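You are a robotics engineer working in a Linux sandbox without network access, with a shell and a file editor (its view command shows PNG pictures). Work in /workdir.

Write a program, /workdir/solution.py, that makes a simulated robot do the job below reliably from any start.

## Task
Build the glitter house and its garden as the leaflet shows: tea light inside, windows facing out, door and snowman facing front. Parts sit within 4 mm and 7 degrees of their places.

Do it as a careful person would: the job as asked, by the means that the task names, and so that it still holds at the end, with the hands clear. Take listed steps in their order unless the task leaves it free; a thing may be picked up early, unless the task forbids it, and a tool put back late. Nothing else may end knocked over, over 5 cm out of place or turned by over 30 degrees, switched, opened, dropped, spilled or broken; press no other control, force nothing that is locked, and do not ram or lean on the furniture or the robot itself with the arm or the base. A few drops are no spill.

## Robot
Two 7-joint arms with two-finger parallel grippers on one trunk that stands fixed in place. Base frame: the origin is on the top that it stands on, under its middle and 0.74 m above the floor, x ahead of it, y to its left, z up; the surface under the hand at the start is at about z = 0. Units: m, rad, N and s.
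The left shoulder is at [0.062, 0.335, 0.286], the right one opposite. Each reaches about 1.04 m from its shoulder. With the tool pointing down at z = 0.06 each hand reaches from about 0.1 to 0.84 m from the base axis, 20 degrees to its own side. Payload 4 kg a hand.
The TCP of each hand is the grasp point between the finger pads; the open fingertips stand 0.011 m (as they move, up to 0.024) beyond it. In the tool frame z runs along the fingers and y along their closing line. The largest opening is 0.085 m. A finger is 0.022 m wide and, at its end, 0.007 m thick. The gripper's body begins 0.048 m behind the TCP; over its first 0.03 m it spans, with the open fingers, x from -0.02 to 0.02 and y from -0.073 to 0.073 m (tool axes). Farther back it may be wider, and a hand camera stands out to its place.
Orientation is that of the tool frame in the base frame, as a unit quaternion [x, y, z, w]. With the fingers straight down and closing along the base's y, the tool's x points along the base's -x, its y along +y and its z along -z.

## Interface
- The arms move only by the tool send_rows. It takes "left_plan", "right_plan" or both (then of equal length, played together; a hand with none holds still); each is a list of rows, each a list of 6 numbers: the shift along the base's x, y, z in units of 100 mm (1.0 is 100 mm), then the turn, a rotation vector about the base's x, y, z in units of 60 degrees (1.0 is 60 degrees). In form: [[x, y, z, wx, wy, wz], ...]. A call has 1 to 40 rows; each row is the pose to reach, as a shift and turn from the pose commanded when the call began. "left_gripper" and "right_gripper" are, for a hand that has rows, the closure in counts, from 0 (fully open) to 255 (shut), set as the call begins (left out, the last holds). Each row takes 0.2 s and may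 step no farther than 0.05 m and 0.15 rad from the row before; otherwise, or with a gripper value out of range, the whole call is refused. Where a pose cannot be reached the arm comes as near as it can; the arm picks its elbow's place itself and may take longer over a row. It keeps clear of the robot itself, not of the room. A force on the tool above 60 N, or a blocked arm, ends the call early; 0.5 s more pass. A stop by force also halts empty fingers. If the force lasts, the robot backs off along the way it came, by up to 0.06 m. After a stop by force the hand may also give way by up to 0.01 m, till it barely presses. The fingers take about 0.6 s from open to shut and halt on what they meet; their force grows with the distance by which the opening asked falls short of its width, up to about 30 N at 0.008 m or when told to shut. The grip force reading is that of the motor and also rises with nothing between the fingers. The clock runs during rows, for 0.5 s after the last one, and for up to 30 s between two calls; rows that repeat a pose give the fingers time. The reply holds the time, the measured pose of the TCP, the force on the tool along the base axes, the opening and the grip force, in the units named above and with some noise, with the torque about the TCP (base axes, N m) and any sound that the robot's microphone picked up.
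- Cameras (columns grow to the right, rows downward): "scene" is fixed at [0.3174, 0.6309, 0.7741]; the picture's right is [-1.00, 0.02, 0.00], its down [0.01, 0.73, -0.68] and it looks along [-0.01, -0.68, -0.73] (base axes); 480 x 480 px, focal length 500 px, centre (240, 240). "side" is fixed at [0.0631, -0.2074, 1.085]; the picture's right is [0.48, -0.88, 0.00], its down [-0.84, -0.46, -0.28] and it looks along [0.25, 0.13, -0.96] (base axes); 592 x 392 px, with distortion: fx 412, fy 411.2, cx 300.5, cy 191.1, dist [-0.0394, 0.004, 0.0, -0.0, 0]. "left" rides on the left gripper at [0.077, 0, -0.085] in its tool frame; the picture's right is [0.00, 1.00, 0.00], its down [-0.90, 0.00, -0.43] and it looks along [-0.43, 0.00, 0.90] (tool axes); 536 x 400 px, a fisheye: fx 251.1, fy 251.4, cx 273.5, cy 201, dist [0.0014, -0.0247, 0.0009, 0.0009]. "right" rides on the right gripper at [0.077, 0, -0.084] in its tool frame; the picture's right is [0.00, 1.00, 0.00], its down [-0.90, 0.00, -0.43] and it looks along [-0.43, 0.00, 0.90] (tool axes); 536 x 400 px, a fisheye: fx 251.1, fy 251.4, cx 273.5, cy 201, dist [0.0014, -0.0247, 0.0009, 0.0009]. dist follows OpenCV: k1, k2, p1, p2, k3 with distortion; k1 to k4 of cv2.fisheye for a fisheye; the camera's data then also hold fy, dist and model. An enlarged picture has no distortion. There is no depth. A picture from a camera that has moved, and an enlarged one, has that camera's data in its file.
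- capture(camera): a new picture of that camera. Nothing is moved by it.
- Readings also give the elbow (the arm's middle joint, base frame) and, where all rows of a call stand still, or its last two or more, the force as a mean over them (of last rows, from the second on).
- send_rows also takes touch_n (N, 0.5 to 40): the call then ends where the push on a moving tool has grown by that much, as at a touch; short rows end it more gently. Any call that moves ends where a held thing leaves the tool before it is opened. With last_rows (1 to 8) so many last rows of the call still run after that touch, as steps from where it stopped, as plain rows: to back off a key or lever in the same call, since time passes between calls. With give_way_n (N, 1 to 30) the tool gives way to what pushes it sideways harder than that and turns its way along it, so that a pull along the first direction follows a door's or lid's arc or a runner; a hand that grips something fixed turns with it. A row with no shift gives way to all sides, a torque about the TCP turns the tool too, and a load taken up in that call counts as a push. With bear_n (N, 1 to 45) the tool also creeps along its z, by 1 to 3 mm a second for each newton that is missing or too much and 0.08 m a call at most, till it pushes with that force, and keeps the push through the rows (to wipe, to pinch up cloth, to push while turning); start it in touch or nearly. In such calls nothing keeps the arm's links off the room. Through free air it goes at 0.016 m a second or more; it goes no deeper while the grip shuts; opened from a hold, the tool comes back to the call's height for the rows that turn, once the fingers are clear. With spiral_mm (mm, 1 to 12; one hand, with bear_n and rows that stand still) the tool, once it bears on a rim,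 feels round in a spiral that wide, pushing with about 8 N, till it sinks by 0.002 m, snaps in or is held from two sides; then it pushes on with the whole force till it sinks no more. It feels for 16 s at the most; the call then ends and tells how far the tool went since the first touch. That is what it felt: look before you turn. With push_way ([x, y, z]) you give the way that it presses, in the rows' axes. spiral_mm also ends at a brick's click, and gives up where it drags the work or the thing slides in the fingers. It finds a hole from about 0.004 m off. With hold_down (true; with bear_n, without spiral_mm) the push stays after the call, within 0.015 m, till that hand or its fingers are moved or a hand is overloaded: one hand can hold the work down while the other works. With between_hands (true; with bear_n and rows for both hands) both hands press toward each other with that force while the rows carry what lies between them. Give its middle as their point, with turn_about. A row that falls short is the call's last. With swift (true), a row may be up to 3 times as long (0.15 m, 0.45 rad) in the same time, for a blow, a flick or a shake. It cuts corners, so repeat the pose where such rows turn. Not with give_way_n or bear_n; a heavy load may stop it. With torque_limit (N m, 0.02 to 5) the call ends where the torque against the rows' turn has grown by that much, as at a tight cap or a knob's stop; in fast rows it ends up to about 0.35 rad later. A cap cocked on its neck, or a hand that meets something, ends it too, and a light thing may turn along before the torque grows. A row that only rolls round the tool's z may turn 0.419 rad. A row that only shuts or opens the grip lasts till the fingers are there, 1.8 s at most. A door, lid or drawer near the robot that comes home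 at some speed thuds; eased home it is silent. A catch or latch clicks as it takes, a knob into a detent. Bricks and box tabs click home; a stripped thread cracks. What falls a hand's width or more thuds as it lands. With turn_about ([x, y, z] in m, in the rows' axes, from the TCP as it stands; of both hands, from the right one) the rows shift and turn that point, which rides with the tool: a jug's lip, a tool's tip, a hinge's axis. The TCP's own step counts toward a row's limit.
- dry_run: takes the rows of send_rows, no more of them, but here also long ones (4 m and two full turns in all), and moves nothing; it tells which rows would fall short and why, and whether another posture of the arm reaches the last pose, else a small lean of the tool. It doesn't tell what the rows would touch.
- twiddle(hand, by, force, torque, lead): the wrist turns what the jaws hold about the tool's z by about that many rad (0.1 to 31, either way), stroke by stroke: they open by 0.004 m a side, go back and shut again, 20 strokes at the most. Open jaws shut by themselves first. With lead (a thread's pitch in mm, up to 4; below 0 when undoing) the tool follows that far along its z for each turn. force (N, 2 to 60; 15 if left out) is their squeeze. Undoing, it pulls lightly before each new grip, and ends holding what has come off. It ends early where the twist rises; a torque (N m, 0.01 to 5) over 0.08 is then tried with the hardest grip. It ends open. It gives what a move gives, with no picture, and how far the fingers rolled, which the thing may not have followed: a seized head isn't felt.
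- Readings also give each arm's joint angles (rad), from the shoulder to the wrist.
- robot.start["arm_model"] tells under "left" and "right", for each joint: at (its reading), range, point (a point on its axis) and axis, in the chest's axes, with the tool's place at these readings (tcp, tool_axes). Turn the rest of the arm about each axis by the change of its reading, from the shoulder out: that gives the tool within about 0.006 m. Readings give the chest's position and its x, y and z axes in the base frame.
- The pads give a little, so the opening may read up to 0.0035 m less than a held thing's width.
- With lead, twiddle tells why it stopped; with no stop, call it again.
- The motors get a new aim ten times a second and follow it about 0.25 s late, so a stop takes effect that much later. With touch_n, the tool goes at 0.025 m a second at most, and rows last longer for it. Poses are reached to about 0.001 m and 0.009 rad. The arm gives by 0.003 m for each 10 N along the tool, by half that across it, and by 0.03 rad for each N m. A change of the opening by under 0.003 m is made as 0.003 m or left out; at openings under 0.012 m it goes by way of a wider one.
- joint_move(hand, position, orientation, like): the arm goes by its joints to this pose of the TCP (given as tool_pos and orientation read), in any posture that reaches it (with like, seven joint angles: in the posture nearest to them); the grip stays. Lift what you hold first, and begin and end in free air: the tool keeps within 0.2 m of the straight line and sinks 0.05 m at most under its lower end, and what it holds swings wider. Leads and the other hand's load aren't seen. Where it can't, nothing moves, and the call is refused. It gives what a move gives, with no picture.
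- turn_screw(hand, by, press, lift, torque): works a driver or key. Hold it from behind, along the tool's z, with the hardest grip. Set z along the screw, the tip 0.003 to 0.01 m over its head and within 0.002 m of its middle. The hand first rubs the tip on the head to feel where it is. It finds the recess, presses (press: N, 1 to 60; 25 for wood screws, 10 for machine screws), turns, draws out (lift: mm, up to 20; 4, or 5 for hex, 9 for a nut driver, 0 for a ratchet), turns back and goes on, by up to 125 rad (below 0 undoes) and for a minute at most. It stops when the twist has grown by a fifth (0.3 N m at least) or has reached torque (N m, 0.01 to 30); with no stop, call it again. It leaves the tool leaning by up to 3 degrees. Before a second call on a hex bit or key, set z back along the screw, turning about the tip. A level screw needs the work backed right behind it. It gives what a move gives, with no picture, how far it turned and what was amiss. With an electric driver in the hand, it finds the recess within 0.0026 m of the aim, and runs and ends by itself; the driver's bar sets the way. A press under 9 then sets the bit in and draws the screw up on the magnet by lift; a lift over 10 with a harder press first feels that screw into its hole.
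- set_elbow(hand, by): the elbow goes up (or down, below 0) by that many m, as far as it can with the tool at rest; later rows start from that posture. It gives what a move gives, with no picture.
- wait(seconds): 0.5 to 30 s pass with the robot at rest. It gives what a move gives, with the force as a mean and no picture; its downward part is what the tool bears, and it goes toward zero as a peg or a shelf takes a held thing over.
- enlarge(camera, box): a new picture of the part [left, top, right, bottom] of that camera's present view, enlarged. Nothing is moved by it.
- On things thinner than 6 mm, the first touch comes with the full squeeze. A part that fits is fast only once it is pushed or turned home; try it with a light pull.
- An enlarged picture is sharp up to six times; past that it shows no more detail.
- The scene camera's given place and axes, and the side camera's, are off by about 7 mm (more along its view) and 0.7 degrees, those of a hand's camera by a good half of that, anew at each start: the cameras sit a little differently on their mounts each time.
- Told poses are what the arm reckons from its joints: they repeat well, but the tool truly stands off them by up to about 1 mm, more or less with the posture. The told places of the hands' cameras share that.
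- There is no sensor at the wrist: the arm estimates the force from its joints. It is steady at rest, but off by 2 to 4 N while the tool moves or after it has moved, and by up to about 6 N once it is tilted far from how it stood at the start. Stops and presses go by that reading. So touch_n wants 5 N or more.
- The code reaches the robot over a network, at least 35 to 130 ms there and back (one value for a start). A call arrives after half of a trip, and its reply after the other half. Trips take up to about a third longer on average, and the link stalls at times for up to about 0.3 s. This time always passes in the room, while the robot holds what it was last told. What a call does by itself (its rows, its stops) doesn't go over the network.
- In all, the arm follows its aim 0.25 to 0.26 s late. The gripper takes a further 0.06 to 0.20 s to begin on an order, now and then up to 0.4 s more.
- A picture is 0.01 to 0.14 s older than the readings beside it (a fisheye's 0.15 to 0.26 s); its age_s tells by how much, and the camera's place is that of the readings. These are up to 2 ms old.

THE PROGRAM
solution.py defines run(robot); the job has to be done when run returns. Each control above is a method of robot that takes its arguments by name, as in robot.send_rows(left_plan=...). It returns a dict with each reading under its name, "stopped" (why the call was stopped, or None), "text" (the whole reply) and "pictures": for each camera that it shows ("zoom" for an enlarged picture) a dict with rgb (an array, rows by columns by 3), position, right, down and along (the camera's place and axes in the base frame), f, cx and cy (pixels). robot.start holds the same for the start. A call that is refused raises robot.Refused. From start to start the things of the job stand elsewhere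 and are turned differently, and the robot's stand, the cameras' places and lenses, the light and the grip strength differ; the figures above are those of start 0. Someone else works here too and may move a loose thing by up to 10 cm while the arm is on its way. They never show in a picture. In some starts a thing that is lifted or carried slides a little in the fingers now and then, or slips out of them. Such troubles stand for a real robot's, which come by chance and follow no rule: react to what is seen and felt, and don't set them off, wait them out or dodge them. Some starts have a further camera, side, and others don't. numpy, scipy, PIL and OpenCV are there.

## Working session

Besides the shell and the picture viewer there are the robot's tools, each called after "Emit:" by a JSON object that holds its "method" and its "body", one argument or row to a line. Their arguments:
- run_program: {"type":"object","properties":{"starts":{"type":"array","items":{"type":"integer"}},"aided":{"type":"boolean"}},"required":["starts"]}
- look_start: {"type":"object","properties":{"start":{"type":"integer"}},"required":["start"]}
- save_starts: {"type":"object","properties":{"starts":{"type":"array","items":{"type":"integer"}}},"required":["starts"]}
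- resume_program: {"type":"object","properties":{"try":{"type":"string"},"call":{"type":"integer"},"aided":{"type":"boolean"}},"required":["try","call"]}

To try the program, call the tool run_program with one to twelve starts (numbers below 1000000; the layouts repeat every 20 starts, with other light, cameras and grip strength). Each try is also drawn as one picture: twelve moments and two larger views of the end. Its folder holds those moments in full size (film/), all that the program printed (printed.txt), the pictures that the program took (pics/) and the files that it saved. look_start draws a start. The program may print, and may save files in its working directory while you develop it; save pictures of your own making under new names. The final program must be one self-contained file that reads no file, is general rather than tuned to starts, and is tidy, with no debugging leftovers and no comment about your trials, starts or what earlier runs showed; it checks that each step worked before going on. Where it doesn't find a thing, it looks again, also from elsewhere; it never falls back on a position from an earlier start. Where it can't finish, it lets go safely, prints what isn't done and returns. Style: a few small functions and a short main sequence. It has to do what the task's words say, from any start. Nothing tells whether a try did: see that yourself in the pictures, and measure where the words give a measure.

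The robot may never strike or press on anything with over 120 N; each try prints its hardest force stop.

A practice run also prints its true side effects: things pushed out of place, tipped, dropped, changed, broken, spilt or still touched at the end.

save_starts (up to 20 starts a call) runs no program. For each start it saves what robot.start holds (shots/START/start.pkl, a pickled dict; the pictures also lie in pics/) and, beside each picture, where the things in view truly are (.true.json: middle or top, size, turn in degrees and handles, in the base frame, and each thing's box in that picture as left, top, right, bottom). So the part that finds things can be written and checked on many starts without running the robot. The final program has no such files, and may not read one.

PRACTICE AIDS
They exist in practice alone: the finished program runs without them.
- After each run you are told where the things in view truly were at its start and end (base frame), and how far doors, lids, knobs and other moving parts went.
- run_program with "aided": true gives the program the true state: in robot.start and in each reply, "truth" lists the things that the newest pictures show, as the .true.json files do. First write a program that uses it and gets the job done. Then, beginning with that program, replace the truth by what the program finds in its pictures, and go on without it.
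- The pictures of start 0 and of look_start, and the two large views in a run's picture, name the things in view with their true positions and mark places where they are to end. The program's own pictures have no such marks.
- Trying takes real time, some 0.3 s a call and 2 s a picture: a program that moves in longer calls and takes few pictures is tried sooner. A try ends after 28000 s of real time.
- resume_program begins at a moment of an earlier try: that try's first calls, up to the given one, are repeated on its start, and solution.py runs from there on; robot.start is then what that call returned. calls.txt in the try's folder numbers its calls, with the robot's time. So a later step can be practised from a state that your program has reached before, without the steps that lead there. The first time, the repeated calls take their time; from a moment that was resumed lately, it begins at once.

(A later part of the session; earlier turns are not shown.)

```bash
cd /workdir; cat src/c_vision.py
```

```text
# ---------------------------------------------------------------- seeing

# For each colour: log(R/G) and log(B/G) under white light, their spreads, and the range of its brightness against the base's.
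COLOURS = np.float32([
    (0.04, -0.05, 0.09, 0.12, 0.36, 9),     # white
    (0.09, -0.10, 0.14, 0.14, 0.30, 9),     # cream
    (0.22, -0.19, 0.21, 0.11, 0.20, 9),     # beige
    (1.10, -0.08, 0.47, 0.22, 0.05, 9),     # red
    (0.58, -0.25, 0.19, 0.18, 0.05, 0.6),   # brick
    (-0.27, -0.58, 0.36, 0.25, 0.03, 9),    # green
    (-0.42, -0.18, 0.32, 0.16, 0.03, 9),    # teal
    (0.05, -0.04, 0.14, 0.17, 0.01, 0.42),  # black
    (0.27, -0.70, 0.16, 0.25, 0.30, 9),     # amber
    (0.65, -0.85, 0.17, 0.30, 0.08, 9),     # orange
    (0.39, -0.55, 0.17, 0.17, 0.05, 0.42),  # brown
    (0.24, -0.36, 0.12, 0.16, 0.15, 9),     # wood
    (0.34, -0.40, 0.12, 0.17, 0.05, 9),     # rack
    (0.01, 0.00, 0.12, 0.13, 0.01, 0.60),   # slot
    (0.07, -0.06, 0.16, 0.20, 0.01, 9),     # robot
    (0.19, -0.30, 0.10, 0.15, 0.05, 9),     # unknown, mostly the table
])
SKEW = 25.0  # how far the boards, the leaflet and the tray may be turned from facing the robot


def likeness(rgb, colour):
    """How well white-balanced pixels fit a colour, from 0 to 1."""
    u, v, u_spread, v_spread, darkest, brightest = np.moveaxis(COLOURS[colour], -1, 0)
    r, g, b = np.moveaxis(np.log(rgb + 0.03), -1, 0)
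    light = np.log(rgb @ np.float32([1, 1, 1]) / 3 + 1e-3)
    beyond = np.maximum(0, np.maximum(np.log(darkest) - light, light - np.log(brightest)))
    return np.exp(-0.5 * (((r - g - u) / u_spread) ** 2 + ((b - g - v) / v_spread) ** 2) ** 2 - 0.5 * (beyond / 0.15) ** 2)


class View:
    """An enlarged picture, the pose of its camera (in the axes of the hand) and the robot's parts that may show in it."""

    def __init__(self, picture, arm, robot_parts):
        self.told = frame(np.array(picture["position"]) * 1000, arm.T[:3, :3])
        self.axes = arm.T[:3, :3].T @ camera_axes(picture)
        self.local, self.arm, self.robot_parts = self.told @ arm.correction, arm, robot_parts
        self.raw, self.f, self.centre = picture["rgb"], picture["f"], np.array([picture["cx"], picture["cy"]])
        self.size = np.array(self.raw.shape[1::-1])

    T = property(lambda self: self.local)

    def rgb(self, blur):
        return cv2.GaussianBlur(self.raw.astype(np.float32), (0, 0), blur) / np.float32(self.arm.white)

    def project(self, points):
        local = (points - self.T[:3, 3]) @ (self.T[:3, :3] @ self.axes)
        return local[..., :2] / np.maximum(local[..., 2:], 1e-3) * self.f + self.centre

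    def rays(self, pixels):
        return unit(np.column_stack([(pixels - self.centre) / self.f, np.ones(len(pixels))]) @ (self.T[:3, :3] @ self.axes).T)

    def shows(self, pixels, border=0):
        return ((pixels >= border) & (pixels <= self.size - 1 - border)).all(-1)

    def scale(self, point):
        """Pixels to a mm at a point."""
        return self.f / norm(point - self.T[:3, 3])


def camera_axes(picture):
    return Rotation.from_matrix(np.column_stack([picture[k] for k in ("right", "down", "along")])).as_matrix()


def visible_edges(view, thing, scene, most):
    """Points on the thing's edges that should show in the view, their normals in the picture, and the colours on both sides."""
    eye, rows = view.T[:3, 3], thing.shape.edges
    to_eye = moved(inv(thing.T), eye) - rows[:, :3]
    first, second = (np.sum(rows[:, k:k + 3] * to_eye, axis=1) > 0 for k in (6, 9))
    rows = rows[(first != second) | (first & (np.sum(rows[:, 6:9] * rows[:, 9:], axis=1) < 0.7))]
    rows = rows[view.shows(view.project(moved(thing.T, rows[:, :3])), 6)]
    rows = rows[np.random.default_rng(0).permutation(len(rows))[:most]]
    points = moved(thing.T, rows[:, :3])
    pixels = view.project(points)
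    normals = unit(view.project(moved(thing.T, rows[:, :3] + 0.1 * rows[:, 3:6])) - pixels)[:, ::-1] * (1, -1)
    rays = view.rays(np.vstack([pixels, pixels - 1.5 * normals, pixels + 1.5 * normals]))
    reach, colour, facing = (np.split(a, 3) for a in cast(eye, rays, [*scene, *view.robot_parts]))
    distance = norm(points - eye, axis=1)
    apart = np.abs(np.minimum(reach[1], 1e4) - np.minimum(reach[2], 1e4)) > 8
    keep = (reach[0] > distance - 0.8) & ((colour[1] != colour[2]) | (np.sum(facing[1] * facing[2], axis=1) < 0.7) | apart)
    for side in (1, 2):
        keep &= (colour[side] != ROBOT) | (reach[side] > distance + 5)
    return rows[keep, :3], pixels[keep], normals[keep], colour[1][keep], colour[2][keep]


def match_edges(view, thing, scene, window, most=500):
    """Looks up to window mm across each visible edge for the step in the picture that fits its colours."""
    points, pixels, normals, before, after = visible_edges(view, thing, scene, most)
    if not len(points):
        return points, pixels, normals, np.zeros(0)
    span = max(2.0, window * view.scale(thing.middle()))
    step = max(0.5, span / 24)
    side = int(np.ceil(max(2.5, 2 * step) / step))
    offsets = np.arange(-np.ceil(span / step) - side, np.ceil(span / step) + side + 1) * step
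    grid = (pixels[:, None] + normals[:, None] * offsets[:, None]).astype(np.float32)
    profile = cv2.remap(view.rgb(max(0.9, step)), grid[..., 0], grid[..., 1], cv2.INTER_CUBIC, borderMode=cv2.BORDER_REPLICATE)
    profile = np.maximum(profile, 0)
    slope = norm(np.gradient(profile, axis=1), axis=2)
    a, b = profile[:, :-2 * side], profile[:, 2 * side:]
    contrast = norm(a - b, axis=2) / (norm(a + b, axis=2) / 2 + 0.1)
    fits = np.ones_like(contrast)
    for here, own, other in ((a, before, after), (b, after, before)):
        fits *= np.where((own >= ROBOT)[:, None], 1 - 0.6 * likeness(here, other[:, None]), 0.25 + 0.75 * likeness(here, own[:, None]))
    left, mid, right = slope[:, side - 1:-side - 1], slope[:, side:-side], slope[:, side + 1:1 - side]
    quality = contrast / (contrast + 0.12) * fits * ((mid >= left) & (mid > right))
    best = (quality * np.exp(-0.5 * (offsets[side:-side] / span) ** 2)).argmax(1)
    k = np.arange(len(points)), best
    fine = (right[k] - left[k]) / np.maximum(2 * (2 * mid[k] - left[k] - right[k]), 1e-9)
    found = offsets[side + best] + np.clip(fine, -0.5, 0.5) * step
    return points, pixels + normals * found[:, None], normals, quality[k]


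def refine(views, free, scene, windows=(5, 2.5, 1.2, 0.6), loose=()):
    """Moves things, and loose cameras, till the edges of the models lie on those of the pictures.

    free: pairs of a thing and how far it may be off along and about its own axes; loose: the same for groups of views.
    Returns for each thing the share of its edges that were found where the model has them.
    """
    groups = [([thing], spread) for thing, spread in free] + list(loose)
    starts = [[member.local for member in members] for members, _ in groups]
    spread = np.concatenate([s for _, s in groups]).astype(float)
    active, x = np.flatnonzero(spread), np.zeros(len(spread))
    scene = list(scene) + [thing for thing, _ in free if thing not in scene]

    def misfit(x):
        for k, (members, _) in enumerate(groups):
            change = nudge(x[6 * k:6 * k + 6])
            for member, start in zip(members, starts[k]):
                member.local = start @ change
        return np.concatenate([np.sum((v.project(moved(t.T, p)) - m) * n, axis=1) for v, t, (p, m, n, _) in matches])

    for window in (*windows, windows[-1]):
        matches = [(v, t, match_edges(v, t, scene, window)) for v in views for t, _ in free]
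        quality = np.concatenate([m[3] for _, _, m in matches])
        scale = np.concatenate([np.full(len(m[3]), v.scale(t.middle())) for v, t, m in matches])
        error = misfit(x)
        jacobian = np.column_stack([(misfit(x + 1e-3 * np.eye(len(x))[k]) - error) / 1e-3 for k in active])
        step = np.zeros(len(active))
        for share in (1, 0.5, 0.35, 0.25, 0.25):
            tolerance = np.maximum(0.5, share * window * scale)
            weight = quality / (1 + ((error + jacobian @ step) / tolerance) ** 2) ** 2 / (tolerance + 1.5) ** 2
            step = -np.linalg.solve(jacobian.T * weight @ jacobian + np.diag(spread[active] ** -2),
                                    jacobian.T @ (weight * error) + x[active] / spread[active] ** 2)
        x[active] += step
        error = misfit(x)
    found = (np.abs(error) < np.maximum(1.0, 0.45 * scale)) & (quality > 0.1)
    owner = np.concatenate([np.full(len(m[3]), [t for t, _ in free].index(t)) for _, t, m in matches])
    return [found[owner == k].sum() / (np.sum(owner == k) + 8) for k in range(len(free))]


def in_sight(thing, eye, scene, most=400):
    """Points on the thing's faces, their colours, and how squarely each is seen from the eye (0 if it is hidden)."""
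    shape = thing.shape
    chances = 1 / np.bincount(shape.colours)[shape.colours]
    chosen = np.random.default_rng(0).choice(len(chances), most, p=chances / chances.sum())
    points, normals = moved(thing.T, shape.faces[chosen, :3]), shape.faces[chosen, 3:] @ thing.T[:3, :3].T
    rays = unit(points - eye)
    free = cast(eye, rays, scene)[0] > norm(points - eye, axis=1) - 0.01
    return points, shape.colours[chosen], free * np.maximum(0, -np.sum(normals * rays, axis=1))


def colour_at(view, points, colours, within=0.0):
    """How well the picture shows these colours at these points, or within some mm of them."""
    pixels = view.project(points)
    around = pixels + np.array([(0, 0), (1, 0), (0, 1), (-1, 0), (0, -1)])[:, None] * within * view.scale(points[0])
    u, v = np.moveaxis(np.round(np.clip(around, 0, view.size - 1)).astype(int), -1, 0)
    return likeness(view.rgb(0.7)[v, u], colours).max(0) * view.shows(pixels)


def colour_fit(thing, views, scene):
    """How well the worst of the thing's colours shows where it should."""
    found, seen = np.zeros((2, len(COLOURS)))
    for view in views:
        points, colours, weights = in_sight(thing, view.T[:3, 3], scene + view.robot_parts)
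        np.add.at(found, colours, weights * colour_at(view, points, colours, 1.0))
        np.add.at(seen, colours, weights)
    return min(found[seen > 12] / seen[seen > 12], default=0)


def turn_to_nose(head, views, scene):
    """Turns the head about its axis to where its nose shows, or else is hidden. Tells whether that was a large turn."""
    turns = np.arange(-180, 180, 5)
    points = moved(head.T, np.array([pose(yaw=turn)[:3, :3] @ (0, -r, 9) for r in (12.5, 15) for turn in turns]))
    votes = np.zeros(len(points))
    for view in views:
        eye = view.T[:3, 3]
        reach, colour, _ = cast(eye, unit(points - eye), scene + view.robot_parts)
        votes += ((reach > norm(points - eye, axis=1)) | (colour == ORANGE)) * (colour_at(view, points, ORANGE) - 0.2)
    votes = votes.reshape(2, -1).sum(0)
    best = turns[sum(np.roll(votes, k) * 0.6 ** abs(k) for k in range(-8, 9)).argmax()]
    head.T = head.T @ pose(yaw=best * (abs(best) > 10))
    return abs(best) > 10


def fit(views, free, scene, *options):
    """As refine, but it also finds the nose if the last of the things has one."""
    shares, thing = refine(views, free, scene, *options), free[-1][0]
    if ORANGE in thing.shape.colours and turn_to_nose(thing, views, scene):
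        shares = refine(views, free, scene, *options)
    return shares


class Evidence:
    """Tells how much better a thing at some pose would explain the colours in the views than the rest of the scene does."""

    def __init__(self, thing, views, scene, ruled_out=()):
        self.middle, self.ruled_out = thing.shape.middle, ruled_out
        self.blocks = [t for t in scene + trunk() if t is not thing and t.name in ("leaflet", "tray", "trunk")]
        members = [thing] + [t for t in scene if t.rides_on(thing)]
        self.others = [t for t in scene if t not in members]
        places = [np.eye(4) if t is thing else t.pose_on(thing) for t in members]
        rows = np.vstack([np.column_stack([moved(T, t.shape.faces[:, :3]), t.shape.faces[:, 3:] @ T[:3, :3].T, t.shape.colours,
                                           np.full(len(t.shape.faces), t.shape.spacing ** 2)]) for t, T in zip(members, places)])
        often = np.sqrt(np.bincount(rows[:, 6].astype(int), rows[:, 7]))[rows[:, 6].astype(int)] / rows[:, 7]
        often[rows[:, 6] == RACK] *= 3
        rows = rows[np.random.default_rng(0).choice(len(rows), 1000, p=1 / often / np.sum(1 / often))]
        self.points, self.normals = rows[:, :3].astype(np.float32), rows[:, 3:6].astype(np.float32)
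        self.size = norm(self.points, axis=1).max()
        self.palette, self.colours = np.unique(rows[:, 6].astype(int), return_inverse=True)
        self.maps = [(view, *self.study(view)) for view in views]

    def study(self, view):
        width, height = view.size // 4
        pixels = np.mgrid[:height, :width][::-1].reshape(2, -1).T * 4 + 1.5
        reach, colour, _ = cast(view.T[:3, 3], view.rays(pixels), self.others + view.robot_parts)
        colour = cv2.resize(colour.reshape(height, width).astype(np.uint8), view.size.tolist(), interpolation=cv2.INTER_NEAREST)
        rgb = view.rgb(0.7)
        table = rgb[(colour == UNKNOWN) & (likeness(rgb, UNKNOWN) > 0.02)][::10] + 0.03
        if len(table) > 3000:
            rgb *= np.exp([COLOURS[UNKNOWN, 0], 0, COLOURS[UNKNOWN, 1]]) / np.median(table / table[:, 1:2], axis=0)
        known = np.maximum(*(likeness(rgb, spread(colour, np.ones((5, 5)))) for spread in (cv2.erode, cv2.dilate)))
        own = np.array([likeness(rgb, c) for c in self.palette])
        return reach.reshape(height, width), own - np.maximum(known, 0.5 * (1 - own))

    def weigh(self, poses, count=1000):
        """For each pose: the evidence summed over the views, and the most that it could be."""
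        R, origin = poses[:, :3, :3].astype(np.float32), poses[:, None, :3, 3].astype(np.float32)
        points, normals = self.points[:count] @ R.transpose(0, 2, 1) + origin, self.normals[:count] @ R.transpose(0, 2, 1)
        total, most = np.zeros((2, len(poses)))
        for view, reach, gain in self.maps:
            near = np.flatnonzero(view.shows(view.project(poses[:, :3, 3]), -self.size * view.scale(poses[:, :3, 3].mean(0)) - 40))
            pixels = view.project(points[near])
            n, m = np.nonzero(view.shows(pixels, 1))
            (u, v), n = (pixels[n, m].T + 0.5).astype(int), near[n]
            to_eye = view.T[:3, 3] - points[n, m]
            distance = norm(to_eye, axis=1)
            area = np.maximum(0, np.sum(normals[n, m] * to_eye, axis=1) / distance) * (distance < reach[v // 4, u // 4] + 2) / count
            total += np.bincount(n, area * gain[self.colours[m], v, u], len(poses))
            most += np.bincount(n, area, len(poses))
        return total, most + 0.03

    def score(self, poses, count=1000):
        total, most = self.weigh(poses, count)
        middles = poses[:, :3, :3] @ self.middle + poses[:, :3, 3]
        barred = [*(norm(middles - place, axis=1) < 25 for place in self.ruled_out),
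                  *(t.shape.solids[0].distance(moved(inv(t.T), middles)) < 8 for t in self.blocks)]
        return total / np.sqrt(most + 0.3) - np.any(barred, axis=0)

    def agreement(self, T):
        return np.divide(*self.weigh(T[None]))[0]


def set_down(shape, rotations, places, scene):
    """Poses that put the shape's middle over the places, resting on the table or on a board."""
    poses = np.tile(np.eye(4), (len(places), 1, 1))
    poses[:, :3, :3], poses[:, :2, 3] = rotations, places - (rotations @ shape.middle)[:, :2]
    points = shape.outline @ rotations.transpose(0, 2, 1) + poses[:, None, :3, 3]
    floor = np.zeros(points.shape[:2])
    for board in (t for t in scene if t.name in BOARDS):
        size = board.shape.solids[0].corners.max(0)
        floor[(np.abs(moved(inv(board.T), points)[..., :2]) < size[:2] - 3).all(-1)] = size[2]
    poses[:, 2, 3] = (floor - points[..., 2]).max(1)
    return poses


def varied_best(poses, scores, shape, count):
    """Indices of the best poses, with no more than a few of them alike in place and attitude."""
    order = np.argsort(-scores)
    cells = np.round(np.column_stack([(poses[:, :2, :3] @ shape.middle + poses[:, :2, 3]) / 60, poses[:, 2, 2] * 1.4]))
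    taken = Counter()
    ranks = [taken.update([cell]) or taken[cell] for cell in map(tuple, cells[order])]
    return order[np.argsort(np.array(ranks) > 3 + count / 15, kind="stable")[:count]]


def search(thing, evidence, low, high):
    """The poses that fit the evidence best, with the thing's middle between the corners low and high."""
    rng, shape, standing = np.random.default_rng(0), thing.shape, thing.rests is None
    below = [] if standing else evidence.others

    def attitudes(n):
        yaws, spins = rng.uniform(-1, 1, (2, n))
        tilts, rolls = np.zeros((2, n)) if standing else np.array(thing.rests)[rng.integers(len(thing.rests), size=n)].T
        return Rotation.from_euler("ZXZ", np.column_stack([yaws * (SKEW if standing else 180) - 90, tilts, spins * rolls]), True).as_matrix()

    places = rng.uniform(low, high, (int(np.clip(np.prod(np.subtract(high, low)), 4000, 24000)), 2))
    poses = set_down(shape, attitudes(len(places)), places, below)
    scores = evidence.score(poses, 30 + 30 * standing)
    for parents, children, step, count in ((300, 12, 1, 60), (100, 25, 0.7, 100), (50, 30, 0.5, 150), (24, 30, 0.35, 200),
                                           (16, 30, 0.2, 300), (12, 30, 0.12, 400), (12, 30, 0.06, 400)):
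        poses = np.repeat(poses[varied_best(poses, scores, shape, parents)], children, axis=0)
        vary = (np.arange(len(poses)) % children > 0)[:, None] * step
        turns = rng.normal(size=(len(poses), 3)) * vary * ((0, 0, 9) if standing else (8, 8, 25))
        rotations = Rotation.from_rotvec(turns, degrees=True).as_matrix() @ poses[:, :3, :3]
        anew = (rng.random(len(poses)) < vary[:, 0] - 0.4) | standing & (rotations[:, 1, 0] > -np.cos(np.radians(SKEW)))
        rotations[anew] = attitudes(anew.sum())
        places = (poses[:, :2, :3] @ shape.middle + poses[:, :2, 3]) + rng.normal(size=(len(poses), 2)) * vary * (4 + shape.radius / 8)
        poses = set_down(shape, rotations, np.clip(places, low, high), below)
        scores = evidence.score(poses, count * (1 + standing))
        best = scores.reshape(-1, children).argmax(1) + np.arange(0, len(poses), children)
        poses, scores = poses[best], scores[best]
    poses = np.array([*poses, *(T for T in thing.slots() if np.array_equal(np.clip(T[:2, 3], low, high), T[:2, 3]))])
    return poses[np.argsort(-evidence.score(poses))]


def distinct(poses, shape):
    """The poses that differ from all before them."""
    marks = poses[:, :3, :3] @ (shape.middle + 10 * UP) + poses[:, :3, 3]
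    return [T for k, T in enumerate(poses) if not k or norm(marks[:k] - marks[k], axis=1).min() > 3]


def balance_white(arm, views, base=None):
    """Takes a camera's white from the base's top or, while that is unknown, from the coolest of its bright pixels."""
    pixels, samples = np.mgrid[:530:6, :530:6].reshape(2, -1).T, []
    for view in views:
        shown = pixels
        if base:
            _, colour, normal = cast(view.T[:3, 3], view.rays(pixels), [base, *view.robot_parts])
            shown = pixels[(colour == WHITE) & (normal[:, 2] > 0.9)]
        samples.append(view.raw[shown[:, 1], shown[:, 0]].astype(float))
    samples = np.vstack(samples)
    if not base:
        samples = samples[samples.min(1) >= np.percentile(samples.min(1), 90)]
        samples = samples[samples[:, 2] / samples[:, 0] >= np.median(samples[:, 2] / samples[:, 0])]
    arm.white = np.median(samples, axis=0)
```

```bash
cd /workdir; cat src/d_robot.py src/e_routes.py
```

```text
# ---------------------------------------------------------------- the robot

DOWN = pose(pitch=180)
UPPER_ARM, FOREARM, WRIST, OPEN = 420.0, 314.0, 310.0, 85.6


@lru_cache(None)
def hand_shape(gap):
    inner, tip, knuckle = gap / 2, fingertip(gap), 62 + gap * 0.155

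    def level(z, half_width, y0, y1):
        return box((-half_width, half_width), (y0, y1), (z,))

    finger = [np.vstack([level(tip, 11, inner, inner + 7), level(tip - 6.5, 11.5, inner, inner + 12.5),
                         level(tip - 39, 12.5, inner, inner + 12.5)]),
              np.vstack([level(tip - 39, 19, inner + 1, inner + 18), level(tip - 46, 19, inner, inner + 31), level(-60, 19, 5, 25)]),
              np.vstack([level(tip - 46, 14, inner + 10, inner + 31), level(gap * 0.3 - 60, 14, knuckle - 15, knuckle),
                         level(-92, 14, 20, knuckle), level(-110, 14, 20, 40)])]
    body = [np.vstack([level(-48, 19, -20, 20), level(-97, 32, -38, 38)]), lathe([(39, -97), (39, -135), (47, -160), (47, -350)], 12),
            box((-56, -30), (-16, 16), (-121, -82)), box((30, 88), (-15, 15), (-125, -89)), box((30, 82), (-46, 46), (-172, -133))]
    return Shape([(ROBOT, p) for p in finger + [f * (1, -1, 1) for f in finger] + body], 14)


@lru_cache(None)
def trunk():
    columns = [lathe([(48, 0), (48, 200), (55, 290), (40, 345)], 16, (60, y)) for y in (-331, 331)]
    mast = [lathe([(45, 0), (45, 90)], 12), box((-130, 60), (-28, 28), (90, 135)), box((-130, 25), (-22, 22), (135, 700))]
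    return [Thing("trunk", Shape([(ROBOT, p)], 5)) for p in columns + mast]


def tool_pose(x, y, z, yaw, pitch):
    """At yaw 0 the hand's camera looks away from the robot; pitch lifts its gaze."""
    return pose(x, y, z, yaw, -pitch) @ DOWN


class Arm:
    """One arm with its gripper and camera."""

    def __init__(self, robot, side):
        self.robot, self.side, self.sign = robot, side, 1 if side == "left" else -1
        self.shoulder = np.add(robot.start["chest position"], robot.start["arm_model"][side]["point"][1]) * 1000
        self.read(robot.start)
        self.lens = robot.start["pictures"][side]
        self.mount = inv(self.T) @ frame(np.array(self.lens["position"]) * 1000, camera_axes(self.lens))
        self.correction, self.white = np.eye(4), np.full(3, 200.0)
        self.home = tool_pose(450, 400 * self.sign, 330, -90 * self.sign, 0)

    def read(self, reply):
        position, turn, gap, elbow = (np.array(reply[f"{self.side}_{k}"]) for k in ("tool_pos", "orientation", "finger_gap", "elbow"))
        self.T = frame(position * 1000, Rotation.from_quat(turn).as_matrix())
        self.gap, self.elbow = float(np.clip(gap * 1000, 0, OPEN)), elbow * 1000
        return reply["stopped"]

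    def call(self, control, **arguments):
        try:
            return getattr(self.robot, control)(**arguments)
        except self.robot.Refused as refusal:
            raise Trouble(f"{control} was refused: {refusal}") from refusal

    def parts(self):
        wrist = moved(self.T, -WRIST * UP)
        links = Shape([(ROBOT, rod(wrist, self.elbow, 48)), (ROBOT, rod(self.elbow, self.shoulder, 55))], 30)
        return [Thing("hand", hand_shape(round(self.gap)), self.T), Thing("links", links)]

    def waypoint(self, T):
        """Position, lean and yaw of a pose, and the twist of the wrist there. The yaw never wraps within the wrist's range."""
        lean = unit(np.cross(-UP, T[:3, 2]))[:2] * angle(-UP, T[:3, 2])
        x, y, _ = T[:3, 1] @ nudge(np.r_[0, 0, 0, lean, 0])[:3, :3]
        ahead, left, _ = moved(T, -WRIST * UP) - self.shoulder
        neutral = np.degrees(np.arctan2(left, ahead)) + 180
        twist = (np.degrees(np.arctan2(-x, y)) - neutral + 180) % 360 - 180
        return np.r_[T[:3, 3], lean, neutral + twist], twist

    def raised_elbow(self, T):
        to_wrist = moved(T, -WRIST * UP) - self.shoulder
        along = min(UPPER_ARM, (UPPER_ARM ** 2 - FOREARM ** 2 + to_wrist @ to_wrist) / (2 * norm(to_wrist)))
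        up = unit(UP - unit(to_wrist) * unit(to_wrist)[2])
        return self.shoulder + unit(to_wrist) * along + up * np.sqrt(max(0, UPPER_ARM ** 2 - along ** 2))

    def strain(self, T):
        """How near a pose is to the limits of the arm, which lie at 1."""
        wrist = moved(T, -WRIST * UP)
        bend = angle(unit(wrist - self.raised_elbow(T)), T[:3, 2])
        return max(abs(self.waypoint(T)[1]) / 155, bend / 112, abs(norm(wrist - self.shoulder) - 485) / 222)

    def effort(self, T):
        strain = self.strain(T)
        return (max(0, strain - 0.6) * 12) ** 2 + norm(T[:2, 3] - self.home[:2, 3]) / 150 if strain < 1 else np.inf

    def line(self, start, goal, step=46):
        """Poses from start (left out) to goal, a row apart."""
        a, b = self.waypoint(start)[0], self.waypoint(goal)[0]
        count = int(max(norm((b - a)[:3]) / step, (1.6 * norm((b - a)[3:5]) + abs(b - a)[5]) / 8.2)) + 1
        return [nudge(np.r_[w[:5], 0]) @ pose(yaw=w[5]) @ DOWN for w in np.linspace(a, b, count + 1)[1:]]

    def rows(self, poses):
        rows, turn = [], np.zeros(3)
        for T in poses:
            short = Rotation.from_matrix(T[:3, :3] @ self.T[:3, :3].T).as_rotvec()
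            turn = min(short, short - 2 * np.pi * unit(short), key=lambda way: norm(way - turn))
            rows.append([*((T[:3, 3] - self.T[:3, 3]) / 100).tolist(), *(turn * 3 / np.pi).tolist()])
        return rows

    def reaches(self, poses):
        rows = self.rows(poses)[::-1][::len(poses) // 40 + 1][::-1]
        try:
            return "fall short" not in self.call("dry_run", **{f"{self.side}_plan": rows})["text"]
        except Trouble:
            return False

    def follow(self, poses, gap=None, **options):
        """Moves through the poses and rests at the last. Returns why it stopped early, if it did."""
        poses = [*poses, poses[-1]]
        if gap is not None:
            options[f"{self.side}_gripper"] = int(np.clip(round(255 * (1 - gap / OPEN)), 0, 255))
        while poses:
            count = next((k for k, T in enumerate(poses) if k == 40 or turn_between(self.T, T) > 170), len(poses))
            stopped = self.read(self.call("send_rows", **{f"{self.side}_plan": self.rows(poses[:count])}, **options))
            if stopped:
                return stopped
            if norm(self.T[:3, 3] - poses[count - 1][:3, 3]) > 6 or turn_between(self.T, poses[count - 1]) > 4:
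                return "the arm fell short"
            poses = poses[count:]
        return None

    def go(self, poses, gap=None):
        stopped = self.follow(poses, gap)
        if stopped:
            raise Trouble(stopped)

    def glide(self, goal, step=12):
        """Goes straight to a pose and takes out what it is left off by."""
        self.go(self.line(self.T, goal, step))
        if norm(self.T[:3, 3] - goal[:3, 3]) > 0.25 or turn_between(self.T, goal) > 0.15:
            self.go([goal])

    def fingers(self, gap):
        self.go([self.T] * 3, gap)

    def reset_posture(self):
        self.read(self.call("joint_move", hand=self.side, position=(self.home[:3, 3] / 1000).tolist(),
                            orientation=Rotation.from_matrix(self.home[:3, :3]).as_quat().tolist(), like=[-0.17, 0.2, 0, 1.55, 0, 1.4, -1.4]))

    def camera(self):
        return self.T @ self.mount

    def picture(self, point, radius):
        """An enlarged picture of what lies within the radius of a point."""
        x, y, z = moved(inv(self.camera()), point)
        half = np.clip(np.arctan2(radius, norm((x, y, z))) * self.lens["f"], 16, 130)
        centre = unit(np.array([x, y])) * np.arctan2(np.hypot(x, y), z) * self.lens["f"] + (self.lens["cx"], self.lens["cy"])
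        centre = np.clip(centre, half, np.array(self.lens["rgb"].shape[1::-1]) - half)
        return self.call("enlarge", camera=self.side, box=[int(v) for v in (*centre - half, *centre + half)])["pictures"]["zoom"]


# ---------------------------------------------------------------- finding ways

CRUISE, MARGIN = 175.0, 20.0


def best_first(options, *penalties):
    """The options, given as (cost, option), by rising cost; the slow penalties are added only where they matter."""
    queue = sorted((cost, k, 0, option) for k, (cost, option) in enumerate(options))
    while queue and queue[0][0] < np.inf:
        cost, k, stage, option = heapq.heappop(queue)
        if stage == len(penalties):
            yield option
        else:
            heapq.heappush(queue, (cost + penalties[stage](option), k, stage + 1, option))


class Hand:
    """An arm's hand at some opening, with what it holds (a shape and its pose in the hand), among obstacles."""

    def __init__(self, arm, gap, obstacles, load=None):
        self.arm, self.obstacles = arm, [(t.shape, inv(t.T)) for t in obstacles]
        self.bodies = [(hand_shape(round(gap)), np.eye(4))] + [load] * bool(load)

    def clearance(self, T, limit=MARGIN):
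        limit = min(limit, self.lowest(T))
        for (body, local), (shape, back) in itertools.product(self.bodies, self.obstacles):
            there = back @ T @ local
            limit = body.distance(shape, inv(there), limit) if shape.radius < min(100, body.radius) else shape.distance(body, there, limit)
        return limit

    def lowest(self, T):
        return min(moved(T @ local, body.outline)[:, 2].min() for body, local in self.bodies)

    def passes(self, poses, margin):
        return all(self.arm.strain(T) < 1.05 for T in poses) and all(self.clearance(T, margin) >= margin for T in poses)

    def ways_out(self, T):
        """Poses at cruising height that can be reached straight from T, without coming closer to anything."""
        rise, margin = CRUISE - self.lowest(T), min(8, self.clearance(T) - 0.7)
        if rise < 1:
            yield T
            return
        back = -T[:3, 2]
        for way in (back, UP, back + UP, *(2 * UP + pose(yaw=yaw)[:3, 0] for yaw in range(0, 360, 45))):
            goal = shifted(T, way / max(way[2], 0.4) * rise)
            if self.passes(self.arm.line(T, goal, 10), margin):
                yield goal

    def routes(self, start, goal):
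        """Ways from start to goal: out of the tight place, across at cruising height, and in."""
        rng, line = np.random.default_rng(0), self.arm.line
        outs, ins = (list(itertools.islice(self.ways_out(T), 2)) for T in (start, goal))
        for attempt in range(40 * bool(outs and ins)):
            a, b = outs[attempt // 2 % len(outs)], ins[attempt % len(ins)]
            across = line(a, b)
            if attempt >= 4:
                via = shifted(across[rng.integers(len(across))], rng.uniform((-60, -120, 0), (160, 120, 100)))
                across = line(a, via) + line(via, b)
            if self.passes(across, min(self.clearance(a), self.clearance(b)) - 1):
                yield line(start, a, 22) + across + line(b, goal, 22)
```

```bash
cd /workdir; cat src/f_finding.py src/g_building.py
```

```text
# ---------------------------------------------------------------- looking for things

TOUR = [(450, 400, 330, 270, 0), (330, 0, 250, 230, 0), (220, 30, 250, 140, 10), (330, 130, 250, 50, 0),
        (190, 200, 300, 35, 30), (330, 470, 300, 110, 0), (240, 330, 320, 190, 15)]
TABLE_TOP = (0, -620), (620, 620)
WOBBLE = np.array([1, 1, 1, 0.2, 0.2, 0.2])  # how far a camera may be off its told pose


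class Cell:
    """The two arms, and the things that they have found."""

    def __init__(self, robot):
        self.arms = [Arm(robot, "left"), Arm(robot, "right")]
        self.table = Thing("table", Shape([(UNKNOWN, box((-50, 800), (-900, 900), (-20, 0)))]))
        self.base = Thing("base", base_shape())
        self.racks = [Thing("wall rack", rack_shape(220, 222)), Thing("tree rack", rack_shape(215, 213))]
        self.parts = kit(self.base, *self.racks)
        self.scene = []

    def other(self, arm):
        return self.arms[arm is self.arms[0]]

    def load(self, arm):
        return next((part for part in self.parts if part.carrier is arm), None)

    def obstacles(self, arm, *but):
        return [t for t in self.scene if t.carrier is not arm and t not in but] + trunk() + self.other(arm).parts()

    def hand(self, arm, gap=None):
        load = self.load(arm)
        return Hand(arm, gap or arm.gap, self.obstacles(arm), load and (load.shape, load.local))

    def travel(self, arm, goal, gap=None):
        """Takes a hand to a pose if there is a clear way, and tells whether there was."""
        route = next((r for r in itertools.islice(self.hand(arm, gap).routes(arm.T, goal), 3) if arm.reaches(r)), None)
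        if route:
            arm.go(route, gap)
        return bool(route)

    def park(self, *arms):
        for arm in arms:
            if self.load(arm) is None and norm(arm.T - arm.home) > 2:
                if not self.travel(arm, arm.home):
                    arm.go(arm.line(arm.T, next(self.hand(arm).ways_out(shifted(arm.T, 5 * UP)), arm.T), 20))
                if norm(arm.T - arm.home) > 2 or norm(arm.elbow - arm.raised_elbow(arm.home)) > 70:
                    arm.reset_posture()

    def view(self, arm, point, radius):
        return View(arm.picture(point, radius), arm, [p for a in self.arms for p in a.parts()] + trunk())

    def tour(self):
        """Wide views of the whole table."""
        views = []
        for arm in self.arms:
            self.park(self.other(arm))
            for x, y, z, yaw, pitch in TOUR * (self.load(arm) is None):
                if self.travel(arm, tool_pose(x, y * arm.sign, z, yaw * arm.sign, pitch), OPEN):
                    views.append(self.view(arm, moved(arm.camera(), np.array([0, -100, 300])), 400))
        return views

    def face(self, thing, arms, unlike=(), hidden_by=()):
        """Takes a free hand to where its camera sees most of a thing, from another side than the views unlike. Returns the arm."""
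        middle, options = thing.middle(), []
        screens = [t for t in self.scene if t.name != thing.name and t.carrier not in self.arms] + [thing, *hidden_by, *trunk()]
        for azimuth, slope in itertools.product(range(0, 360, 20), (20, 38, 52, 63)):
            toward = pose(yaw=azimuth, pitch=slope)[:3, 2]
            eye = middle + toward * (230 + thing.shape.radius)
            seen = np.mean(in_sight(thing, eye, screens, 150)[2])
            alike = sum(max(0, 75 - angle(toward, unit(view.T[:3, 3] - middle))) for view in unlike)
            for arm, aside in itertools.product([a for a in arms if self.load(a) is None], (0, -25, 25)):
                T = tool_pose(*eye, azimuth + 180 + aside, slope - 33) @ frame(-arm.mount[:3, 3])
                way = norm((arm.waypoint(T)[0] - arm.waypoint(arm.T)[0]) / (50, 50, 50, 15, 15, 15))
                options.append((-40 * np.log(seen + 0.005) + alike + way + arm.effort(T) + abs(aside) / 3 + abs(slope - 42) / 4, (arm, T)))
        clear = best_first(options, lambda option: 0 if self.hand(option[0], OPEN).clearance(option[1], 25) >= 25 else np.inf)
        for arm, T in itertools.islice(clear, 25):
            self.park(self.other(arm))
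            if self.travel(arm, T, OPEN):
                return arm
        raise Trouble(f"no place to see the {thing.name} from")

    def look_at(self, thing, margin, unlike=()):
        return self.view(self.face(thing, self.arms, unlike), thing.middle(), thing.shape.radius + margin)

    def spot(self, thing, views, region=TABLE_TOP, ruled_out=()):
        """Puts a thing where it fits the views best, and tells how well that is."""
        self.scene += [t for t in (thing, *self.parts) if (t is thing or t.rides_on(thing)) and t not in self.scene]
        evidence = Evidence(thing, views, self.scene, ruled_out)
        thing.T = search(thing, evidence, *region)[0]
        return evidence.agreement(thing.T)

    def fit_closely(self, thing, views):
        """Fits a thing to views of it from near its present place, and tells whether its edges and colours are there."""
        place, cameras, fits = thing.middle()[:2], [view.T for view in views], []
        riders = [(t, np.zeros(6)) for t in self.scene if t.carrier is thing]
        for T in [thing.T, *distinct(search(thing, Evidence(thing, views, self.scene), place - 14, place + 14), thing.shape)[:3]]:
            thing.T = T
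            edges = max(fit(views, riders + [(thing, thing.freedom)], self.scene, (5, 2.5, 1.2, 0.6), [([v], WOBBLE) for v in views]))
            fits.append((edges, colour_fit(thing, views, self.scene), thing.T))
            for view, camera in zip(views, cameras):
                view.local = camera
        edges, colours, thing.T = max(fits, key=lambda found: found[0] + found[1] / 3)
        return edges > 0.68 and colours > 0.25

    def examine(self, thing):
        """Tells whether a thing is about where it was spotted, by a close look from two sides."""
        spotted, views = thing.T, []
        for _ in range(2):
            views.append(self.look_at(thing, 22, views))
            found = self.fit_closely(thing, views)
            if not found:
                thing.T = spotted
        return found

    def find(self, thing, views, region=TABLE_TOP):
        """Looks closely at the likeliest places in the views till the thing is found."""
        ruled_out = []
        for _ in range(3):
            if self.spot(thing, views, region, ruled_out) < 0.02 and ruled_out:
                break
            if self.examine(thing):
                thing.settle()
                return True
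            ruled_out.append(thing.middle())
        return False

    def find_again(self, thing):
        """Looks for a thing round its last place, and then all over the table."""
        if isinstance(thing.carrier, Thing):
            self.find_again(thing.carrier)
        thing.put(thing.T)
        first = self.look_at(thing, 140)
        near = thing.middle()[:2] - 140, thing.middle()[:2] + 140
        if not self.find(thing, [first, self.look_at(thing, 140, [first])], near) and not self.find(thing, self.tour()):
            raise Trouble(f"the {thing.name} is nowhere to be seen")

    def calibrate(self, views):
        """Finds the base, and by it each camera's white and its true place on the hand."""
        groups = [(arm, [view for view in views if view.arm is arm]) for arm in self.arms]
        for arm, own in groups:
            balance_white(arm, own)
        if self.spot(self.base, views) < 0.5:
            raise Trouble("the base is nowhere to be seen")
        for windows in ((12, 8, 4, 2), (2, 1, 0.6)):
            refine(views, [(self.base, (20, 20, 0, 0, 0, 5))], self.scene, windows, [(own, (6, 6, 8, 0.5, 0.5, 0.5)) for _, own in groups])
        for arm, own in groups:
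            balance_white(arm, own, self.base)
            arm.correction = inv(own[0].told) @ own[0].T

    def mark_surroundings(self, views):
        leaflet, tray = Thing("leaflet", leaflet_shape()), Thing("tray", tray_shape())
        for thing, region in ((leaflet, TABLE_TOP), (tray, ((0, -850), (620, 850)))):
            if self.spot(thing, views, region) < 0.25:
                self.scene.remove(thing)
            else:
                refine(views, [(thing, (30, 40, 0, 0, 0, 12))], self.scene, (40, 20, 10, 5))
        tray.shape = Shape([(UNKNOWN, box((-141, 141), (-123, 123), (0, 70)))], 10)
        self.scene.append(Thing("room wall", Shape([(CREAM, box((0, 50), (-900, 900), (0, 700)))]), pose(max(700, leaflet.T[0, 3] + 245))))

    def survey(self):
        for arm in self.arms:
            arm.go(arm.line(arm.T, shifted(arm.T, UP * (330 - arm.T[2, 3]))))
            arm.reset_posture()
        views = self.tour()
        self.calibrate(views)
        self.mark_surroundings(views)
        for rack in reversed(self.racks):
            if self.spot(rack, views) < 0.15:
                self.find_again(rack)
            refine(views, [(rack, rack.freedom)], self.scene, (8, 4, 2, 1))
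        loose = sorted((part for part in self.parts if part.carrier is None), key=lambda part: -part.shape.radius)
        for part in loose:
            self.spot(part, views)
        for part in loose:
            if not self.examine(part):
                self.find_again(part)


# ---------------------------------------------------------------- building

PLAY, BACK_OFF, LIFT = 12.0, 60.0, 22.0
DITHER = [(0, 0), (0.8, 0), (-0.8, 0), (0, 0.8), (0, -0.8)]
Plan = namedtuple("Plan", "arm grip support seat")


class Builder(Cell):
    """Takes the parts to their seats."""

    def free_spots(self, part):
        """Places on the table between the arms, the roomiest first."""
        others = [t for t in self.scene + trunk() if t is not part]
        return sorted(itertools.product(range(130, 500, 30), range(-240, 241, 40)), key=lambda spot: 0.2 * spot[0] + 0.1 * abs(spot[1])
                      - min(t.shape.distance(part.shape, inv(t.T) @ pose(*spot, 20), 90) for t in others))

    def destinations(self, part):
        """The part's seats; after those, places from which it can be gripped anew."""
        yield part.support, part.seats
        if part.rack:
            yield part.rack, [slot @ pose(yaw=turn) for slot in part.rack_slots[1:] for turn in (0, 180)]
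            return
        spots = self.free_spots(part)[:2]
        for tilt, _ in part.rests[:2]:
            turns = np.array([pose(yaw=yaw, roll=tilt) @ pose(yaw=90) @ inv(part.level()) for yaw in range(0, 360, 30)])[:, :3, :3]
            yield self.table, [T for spot in spots for T in set_down(part.shape, turns, np.tile(spot, (len(turns), 1)), [])]

    def room(self, arm, width, T, obstacles):
        """The hand's clearance in a grip at the pose T: open, and shut on the way straight up."""
        least, shut = Hand(arm, width + PLAY, obstacles).clearance(T, 8), Hand(arm, width, obstacles)
        for rise in range(0, 60, 12):
            least = shut.clearance(shifted(T, rise * UP), least) if least > 1 else 0
        return least

    def hover(self, plan, part, obstacles):
        """The least height over the seat at which the part is still clear of everything."""
        hand = Hand(plan.arm, plan.grip.width, obstacles, (part.shape, inv(plan.grip.T)))
        tight = (h for h in range(140, 0, -3) if hand.clearance(plan.support.T @ pose(z=h) @ plan.seat @ plan.grip.T, 5) < 5)
        return next(tight, 5) + 3

    def workable(self, plan, part, obstacles):
        """Whether the arm has a clear way to the part, on to its seat and out again."""
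        arm, grip, seat = plan.arm, plan.grip, plan.support.T @ plan.seat
        start, goal = part.T @ grip.T, seat @ grip.T
        over = plan.support.T @ pose(z=self.hover(plan, part, obstacles)) @ plan.seat @ grip.T
        there = next(Hand(arm, grip.width + PLAY, obstacles + [part]).routes(arm.T, start), None)
        across = there and next(Hand(arm, grip.width, obstacles, (part.shape, inv(grip.T))).routes(shifted(start, LIFT * UP), over), None)
        out = across and list(itertools.islice(Hand(arm, grip.width + PLAY, obstacles + [Thing("", part.shape, seat)]).ways_out(goal), 1))
        return out and arm.reaches(there + across + [goal] + out)

    def choose(self, part):
        """The arm, grip and seat with the most room and the least strain."""
        obstacles, rooms = {arm: self.obstacles(arm, part) for arm in self.arms}, {}

        def tightness(arm, width, T):
            key = arm, width, *np.round(T[:3] * (50, 50, 50, 1)).flat
            if key not in rooms:
                rooms[key] = self.room(arm, width, T, obstacles[arm])
            return 60 / rooms[key] - 60 / 8 if rooms[key] > 1 else np.inf

        grips = [grip._replace(T=part.level() @ grip.T) for grip in part.grips]
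        takes = [(grip.cost + arm.effort(part.T @ grip.T), arm, grip) for arm in self.arms for grip in grips]
        for support, seats in self.destinations(part):
            plans = [(cost + arm.effort(support.T @ seat @ grip.T) + 4 * k * (len(seats) < 5), Plan(arm, grip, support, seat))
                     for cost, arm, grip in takes if cost < np.inf for k, seat in enumerate(seats)]
            ranked = best_first(plans, lambda p: tightness(p.arm, p.grip.width, part.T @ p.grip.T),
                                lambda p: tightness(p.arm, p.grip.width, p.support.T @ p.seat @ p.grip.T))
            for plan in itertools.islice(ranked, 20):
                if self.workable(plan, part, obstacles[plan.arm]):
                    return plan
        raise Trouble(f"no way to grip the {part.name}")

    def pick(self, part, plan):
        arm, grip = plan.arm, plan.grip
        goal = part.T @ grip.T
        way = next(self.hand(arm, grip.width + PLAY).ways_out(goal), shifted(goal, UP))[:3, 3] - goal[:3, 3]
        if not self.travel(arm, shifted(goal, unit(way) * BACK_OFF), grip.width + PLAY):
            raise Trouble(f"no way to the {part.name}")
        self.check(part, [self.view(arm, part.middle(), part.shape.radius + 25)])
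        goal = part.T @ grip.T
        arm.go(arm.line(arm.T, shifted(goal, unit(way) * (BACK_OFF - 15))))
        arm.glide(goal, 10)
        arm.fingers(0)
        if not holds(plan):
            self.let_go(plan)
            raise Lost(part)
        part.put(arm.T @ inv(grip.T), arm)
        arm.go(arm.line(arm.T, shifted(arm.T, LIFT * UP), 6))

    def check(self, part, views):
        """Fits a part, and what carries it, to views; it has to be about where it was thought to be."""
        carrier = [(part.carrier, (2, 2, 0.5, 0, 0, 1))] if part.carrier else []
        if fit(views, carrier + [(part, np.multiply(part.freedom, 0.15 if carrier else 0.3))], self.scene, (4, 2, 1, 0.6))[-1] < 0.35:
            raise Lost(part)

    def measure(self, part, plan):
        """Fits the part, and what it is to sit on, to what both hands see."""
        focus = (part.middle() + moved(plan.support.T @ plan.seat, part.shape.middle) + part.T[:3, 3]) / 3
        radius = 0.8 * (part.shape.radius + norm(part.middle() - focus) + 30)
        views = [self.view(arm, focus, radius) for arm in (plan.arm, self.other(plan.arm))]
        free = [(t, (0.5, 0.5, 0.5, 2, 2, 0.5) if t.carrier else (2, 2, 1, 0.1, 0.1, 1))
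                for t in (plan.support.carrier, plan.support) if t not in (None, self.table)]
        closing = np.abs(plan.grip.T[:3, 1])
        flat_grip = part.carrier is plan.arm and part.rests[1][0] < 45
        free.append((part, np.r_[4 - 3.9 * closing, 0.1 + 5 * closing] if flat_grip else part.freedom))
        shares = fit(views, free, self.scene, (6, 3, 1.5, 0.8, 0.6), [(views[:1], WOBBLE / 2), (views[1:], WOBBLE * 1.5)])
        for (thing, _), share in zip(free, shares):
            if share < 0.3:
                raise Trouble(f"the {part.name} is not seen in the hand") if thing.carrier is plan.arm else Lost(thing)

    def aim(self, part, plan, over):
        """Holds the part at a pose over its seat, by eye."""
        for _ in range(3):
            self.measure(part, plan)
            goal = plan.support.T @ over @ plan.seat
            off = norm(moved(goal, part.shape.outline) - moved(part.T, part.shape.outline), axis=1).max()
            plan.arm.glide(goal @ inv(part.local), 6)
            if off < 2.5:
                return

    def place(self, part, plan):
        arm, support, seat = plan.arm, plan.support, plan.seat

        def goal(height, aside=(0, 0)):
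            return support.T @ pose(*aside, height) @ seat @ inv(part.local)

        hover = self.hover(plan, part, self.obstacles(arm))
        if not self.travel(arm, goal(hover)):
            raise Trouble(f"no way to the seat of the {part.name}")
        self.face(Thing(part.name, part.shape, support.T @ seat), [self.other(arm)],
                  hidden_by=[Thing("", hand_shape(round(arm.gap)), goal(h)) for h in (0, hover)] + arm.parts()[1:])
        stages = [hover] + [h for h in part.pauses if h < hover - 10] + [-0.3]
        tries = iter(DITHER)
        for height, lower in zip(stages, stages[1:]):
            aside = (0, 0)
            while aside:
                self.aim(part, plan, pose(*aside, height))
                if not arm.follow(arm.line(arm.T, goal(lower, aside), 3), touch_n=8) and lower > 0:
                    break
                self.measure(part, plan)
                if part.offset(support, pose(z=lower) @ seat)[0] < 2.5:
                    break
                arm.go(arm.line(arm.T, shifted(arm.T, UP * (goal(height) - arm.T)[2, 3]), 6))
                aside = next(tries, None)
            else:
                arm.go(arm.line(arm.T, goal(hover), 6))
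                raise Trouble(f"the {part.name} does not go in")
        part.put(part.T)
        self.let_go(plan)
        self.measure(part, plan)
        part.settle()

    def let_go(self, plan):
        arm = plan.arm
        arm.fingers(plan.grip.width + PLAY)
        out = next(self.hand(arm).ways_out(arm.T), shifted(arm.T, UP))
        arm.go(arm.line(arm.T, shifted(arm.T, unit(out[:3, 3] - arm.T[:3, 3]) * BACK_OFF), 12))

    def set_aside(self, part, plan):
        """Lays a part that is still in the hand on a free place."""
        arm = plan.arm
        self.travel(arm, shifted(arm.T, np.r_[self.free_spots(part)[0], part.shape.radius + 20] - part.middle()))
        arm.follow(arm.line(arm.T, shifted(arm.T, -UP * self.hand(arm).lowest(arm.T)), 4), touch_n=8)
        part.put(part.T)
        self.let_go(plan)

    def install(self, part):
        """Brings a part to its seat, and tries again where a step fails."""
        plan = lost = None
        for _ in range(8):
            try:
                if lost:
                    self.find_again(lost)
                    lost = None
                if part.carrier not in self.arms:
                    if part.seated():
                        return
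                    self.park(*self.arms)
                    plan = self.choose(part)
                    self.pick(part, plan)
                self.place(part, plan)
            except Lost as missing:
                lost = missing.args[0]
            except Trouble as trouble:
                print(f"{part.name}: {trouble}")
            if part.carrier in self.arms and not holds(plan):
                part.put(part.T)
                lost = part
        if part.carrier in self.arms:
            self.set_aside(part, plan)
        if lost or not part.seated():
            raise Trouble(f"the {part.name} could not be put in its place")


def holds(plan):
    return abs(plan.arm.gap - plan.grip.width) < (1.6 if plan.grip.width < 5 else 3.5)


def run(robot):
    builder = Builder(robot)
    try:
        builder.survey()
        for part in builder.parts:
            builder.install(part)
    except Trouble as trouble:
        print("Not done:", trouble)
    builder.park(*builder.arms)
```

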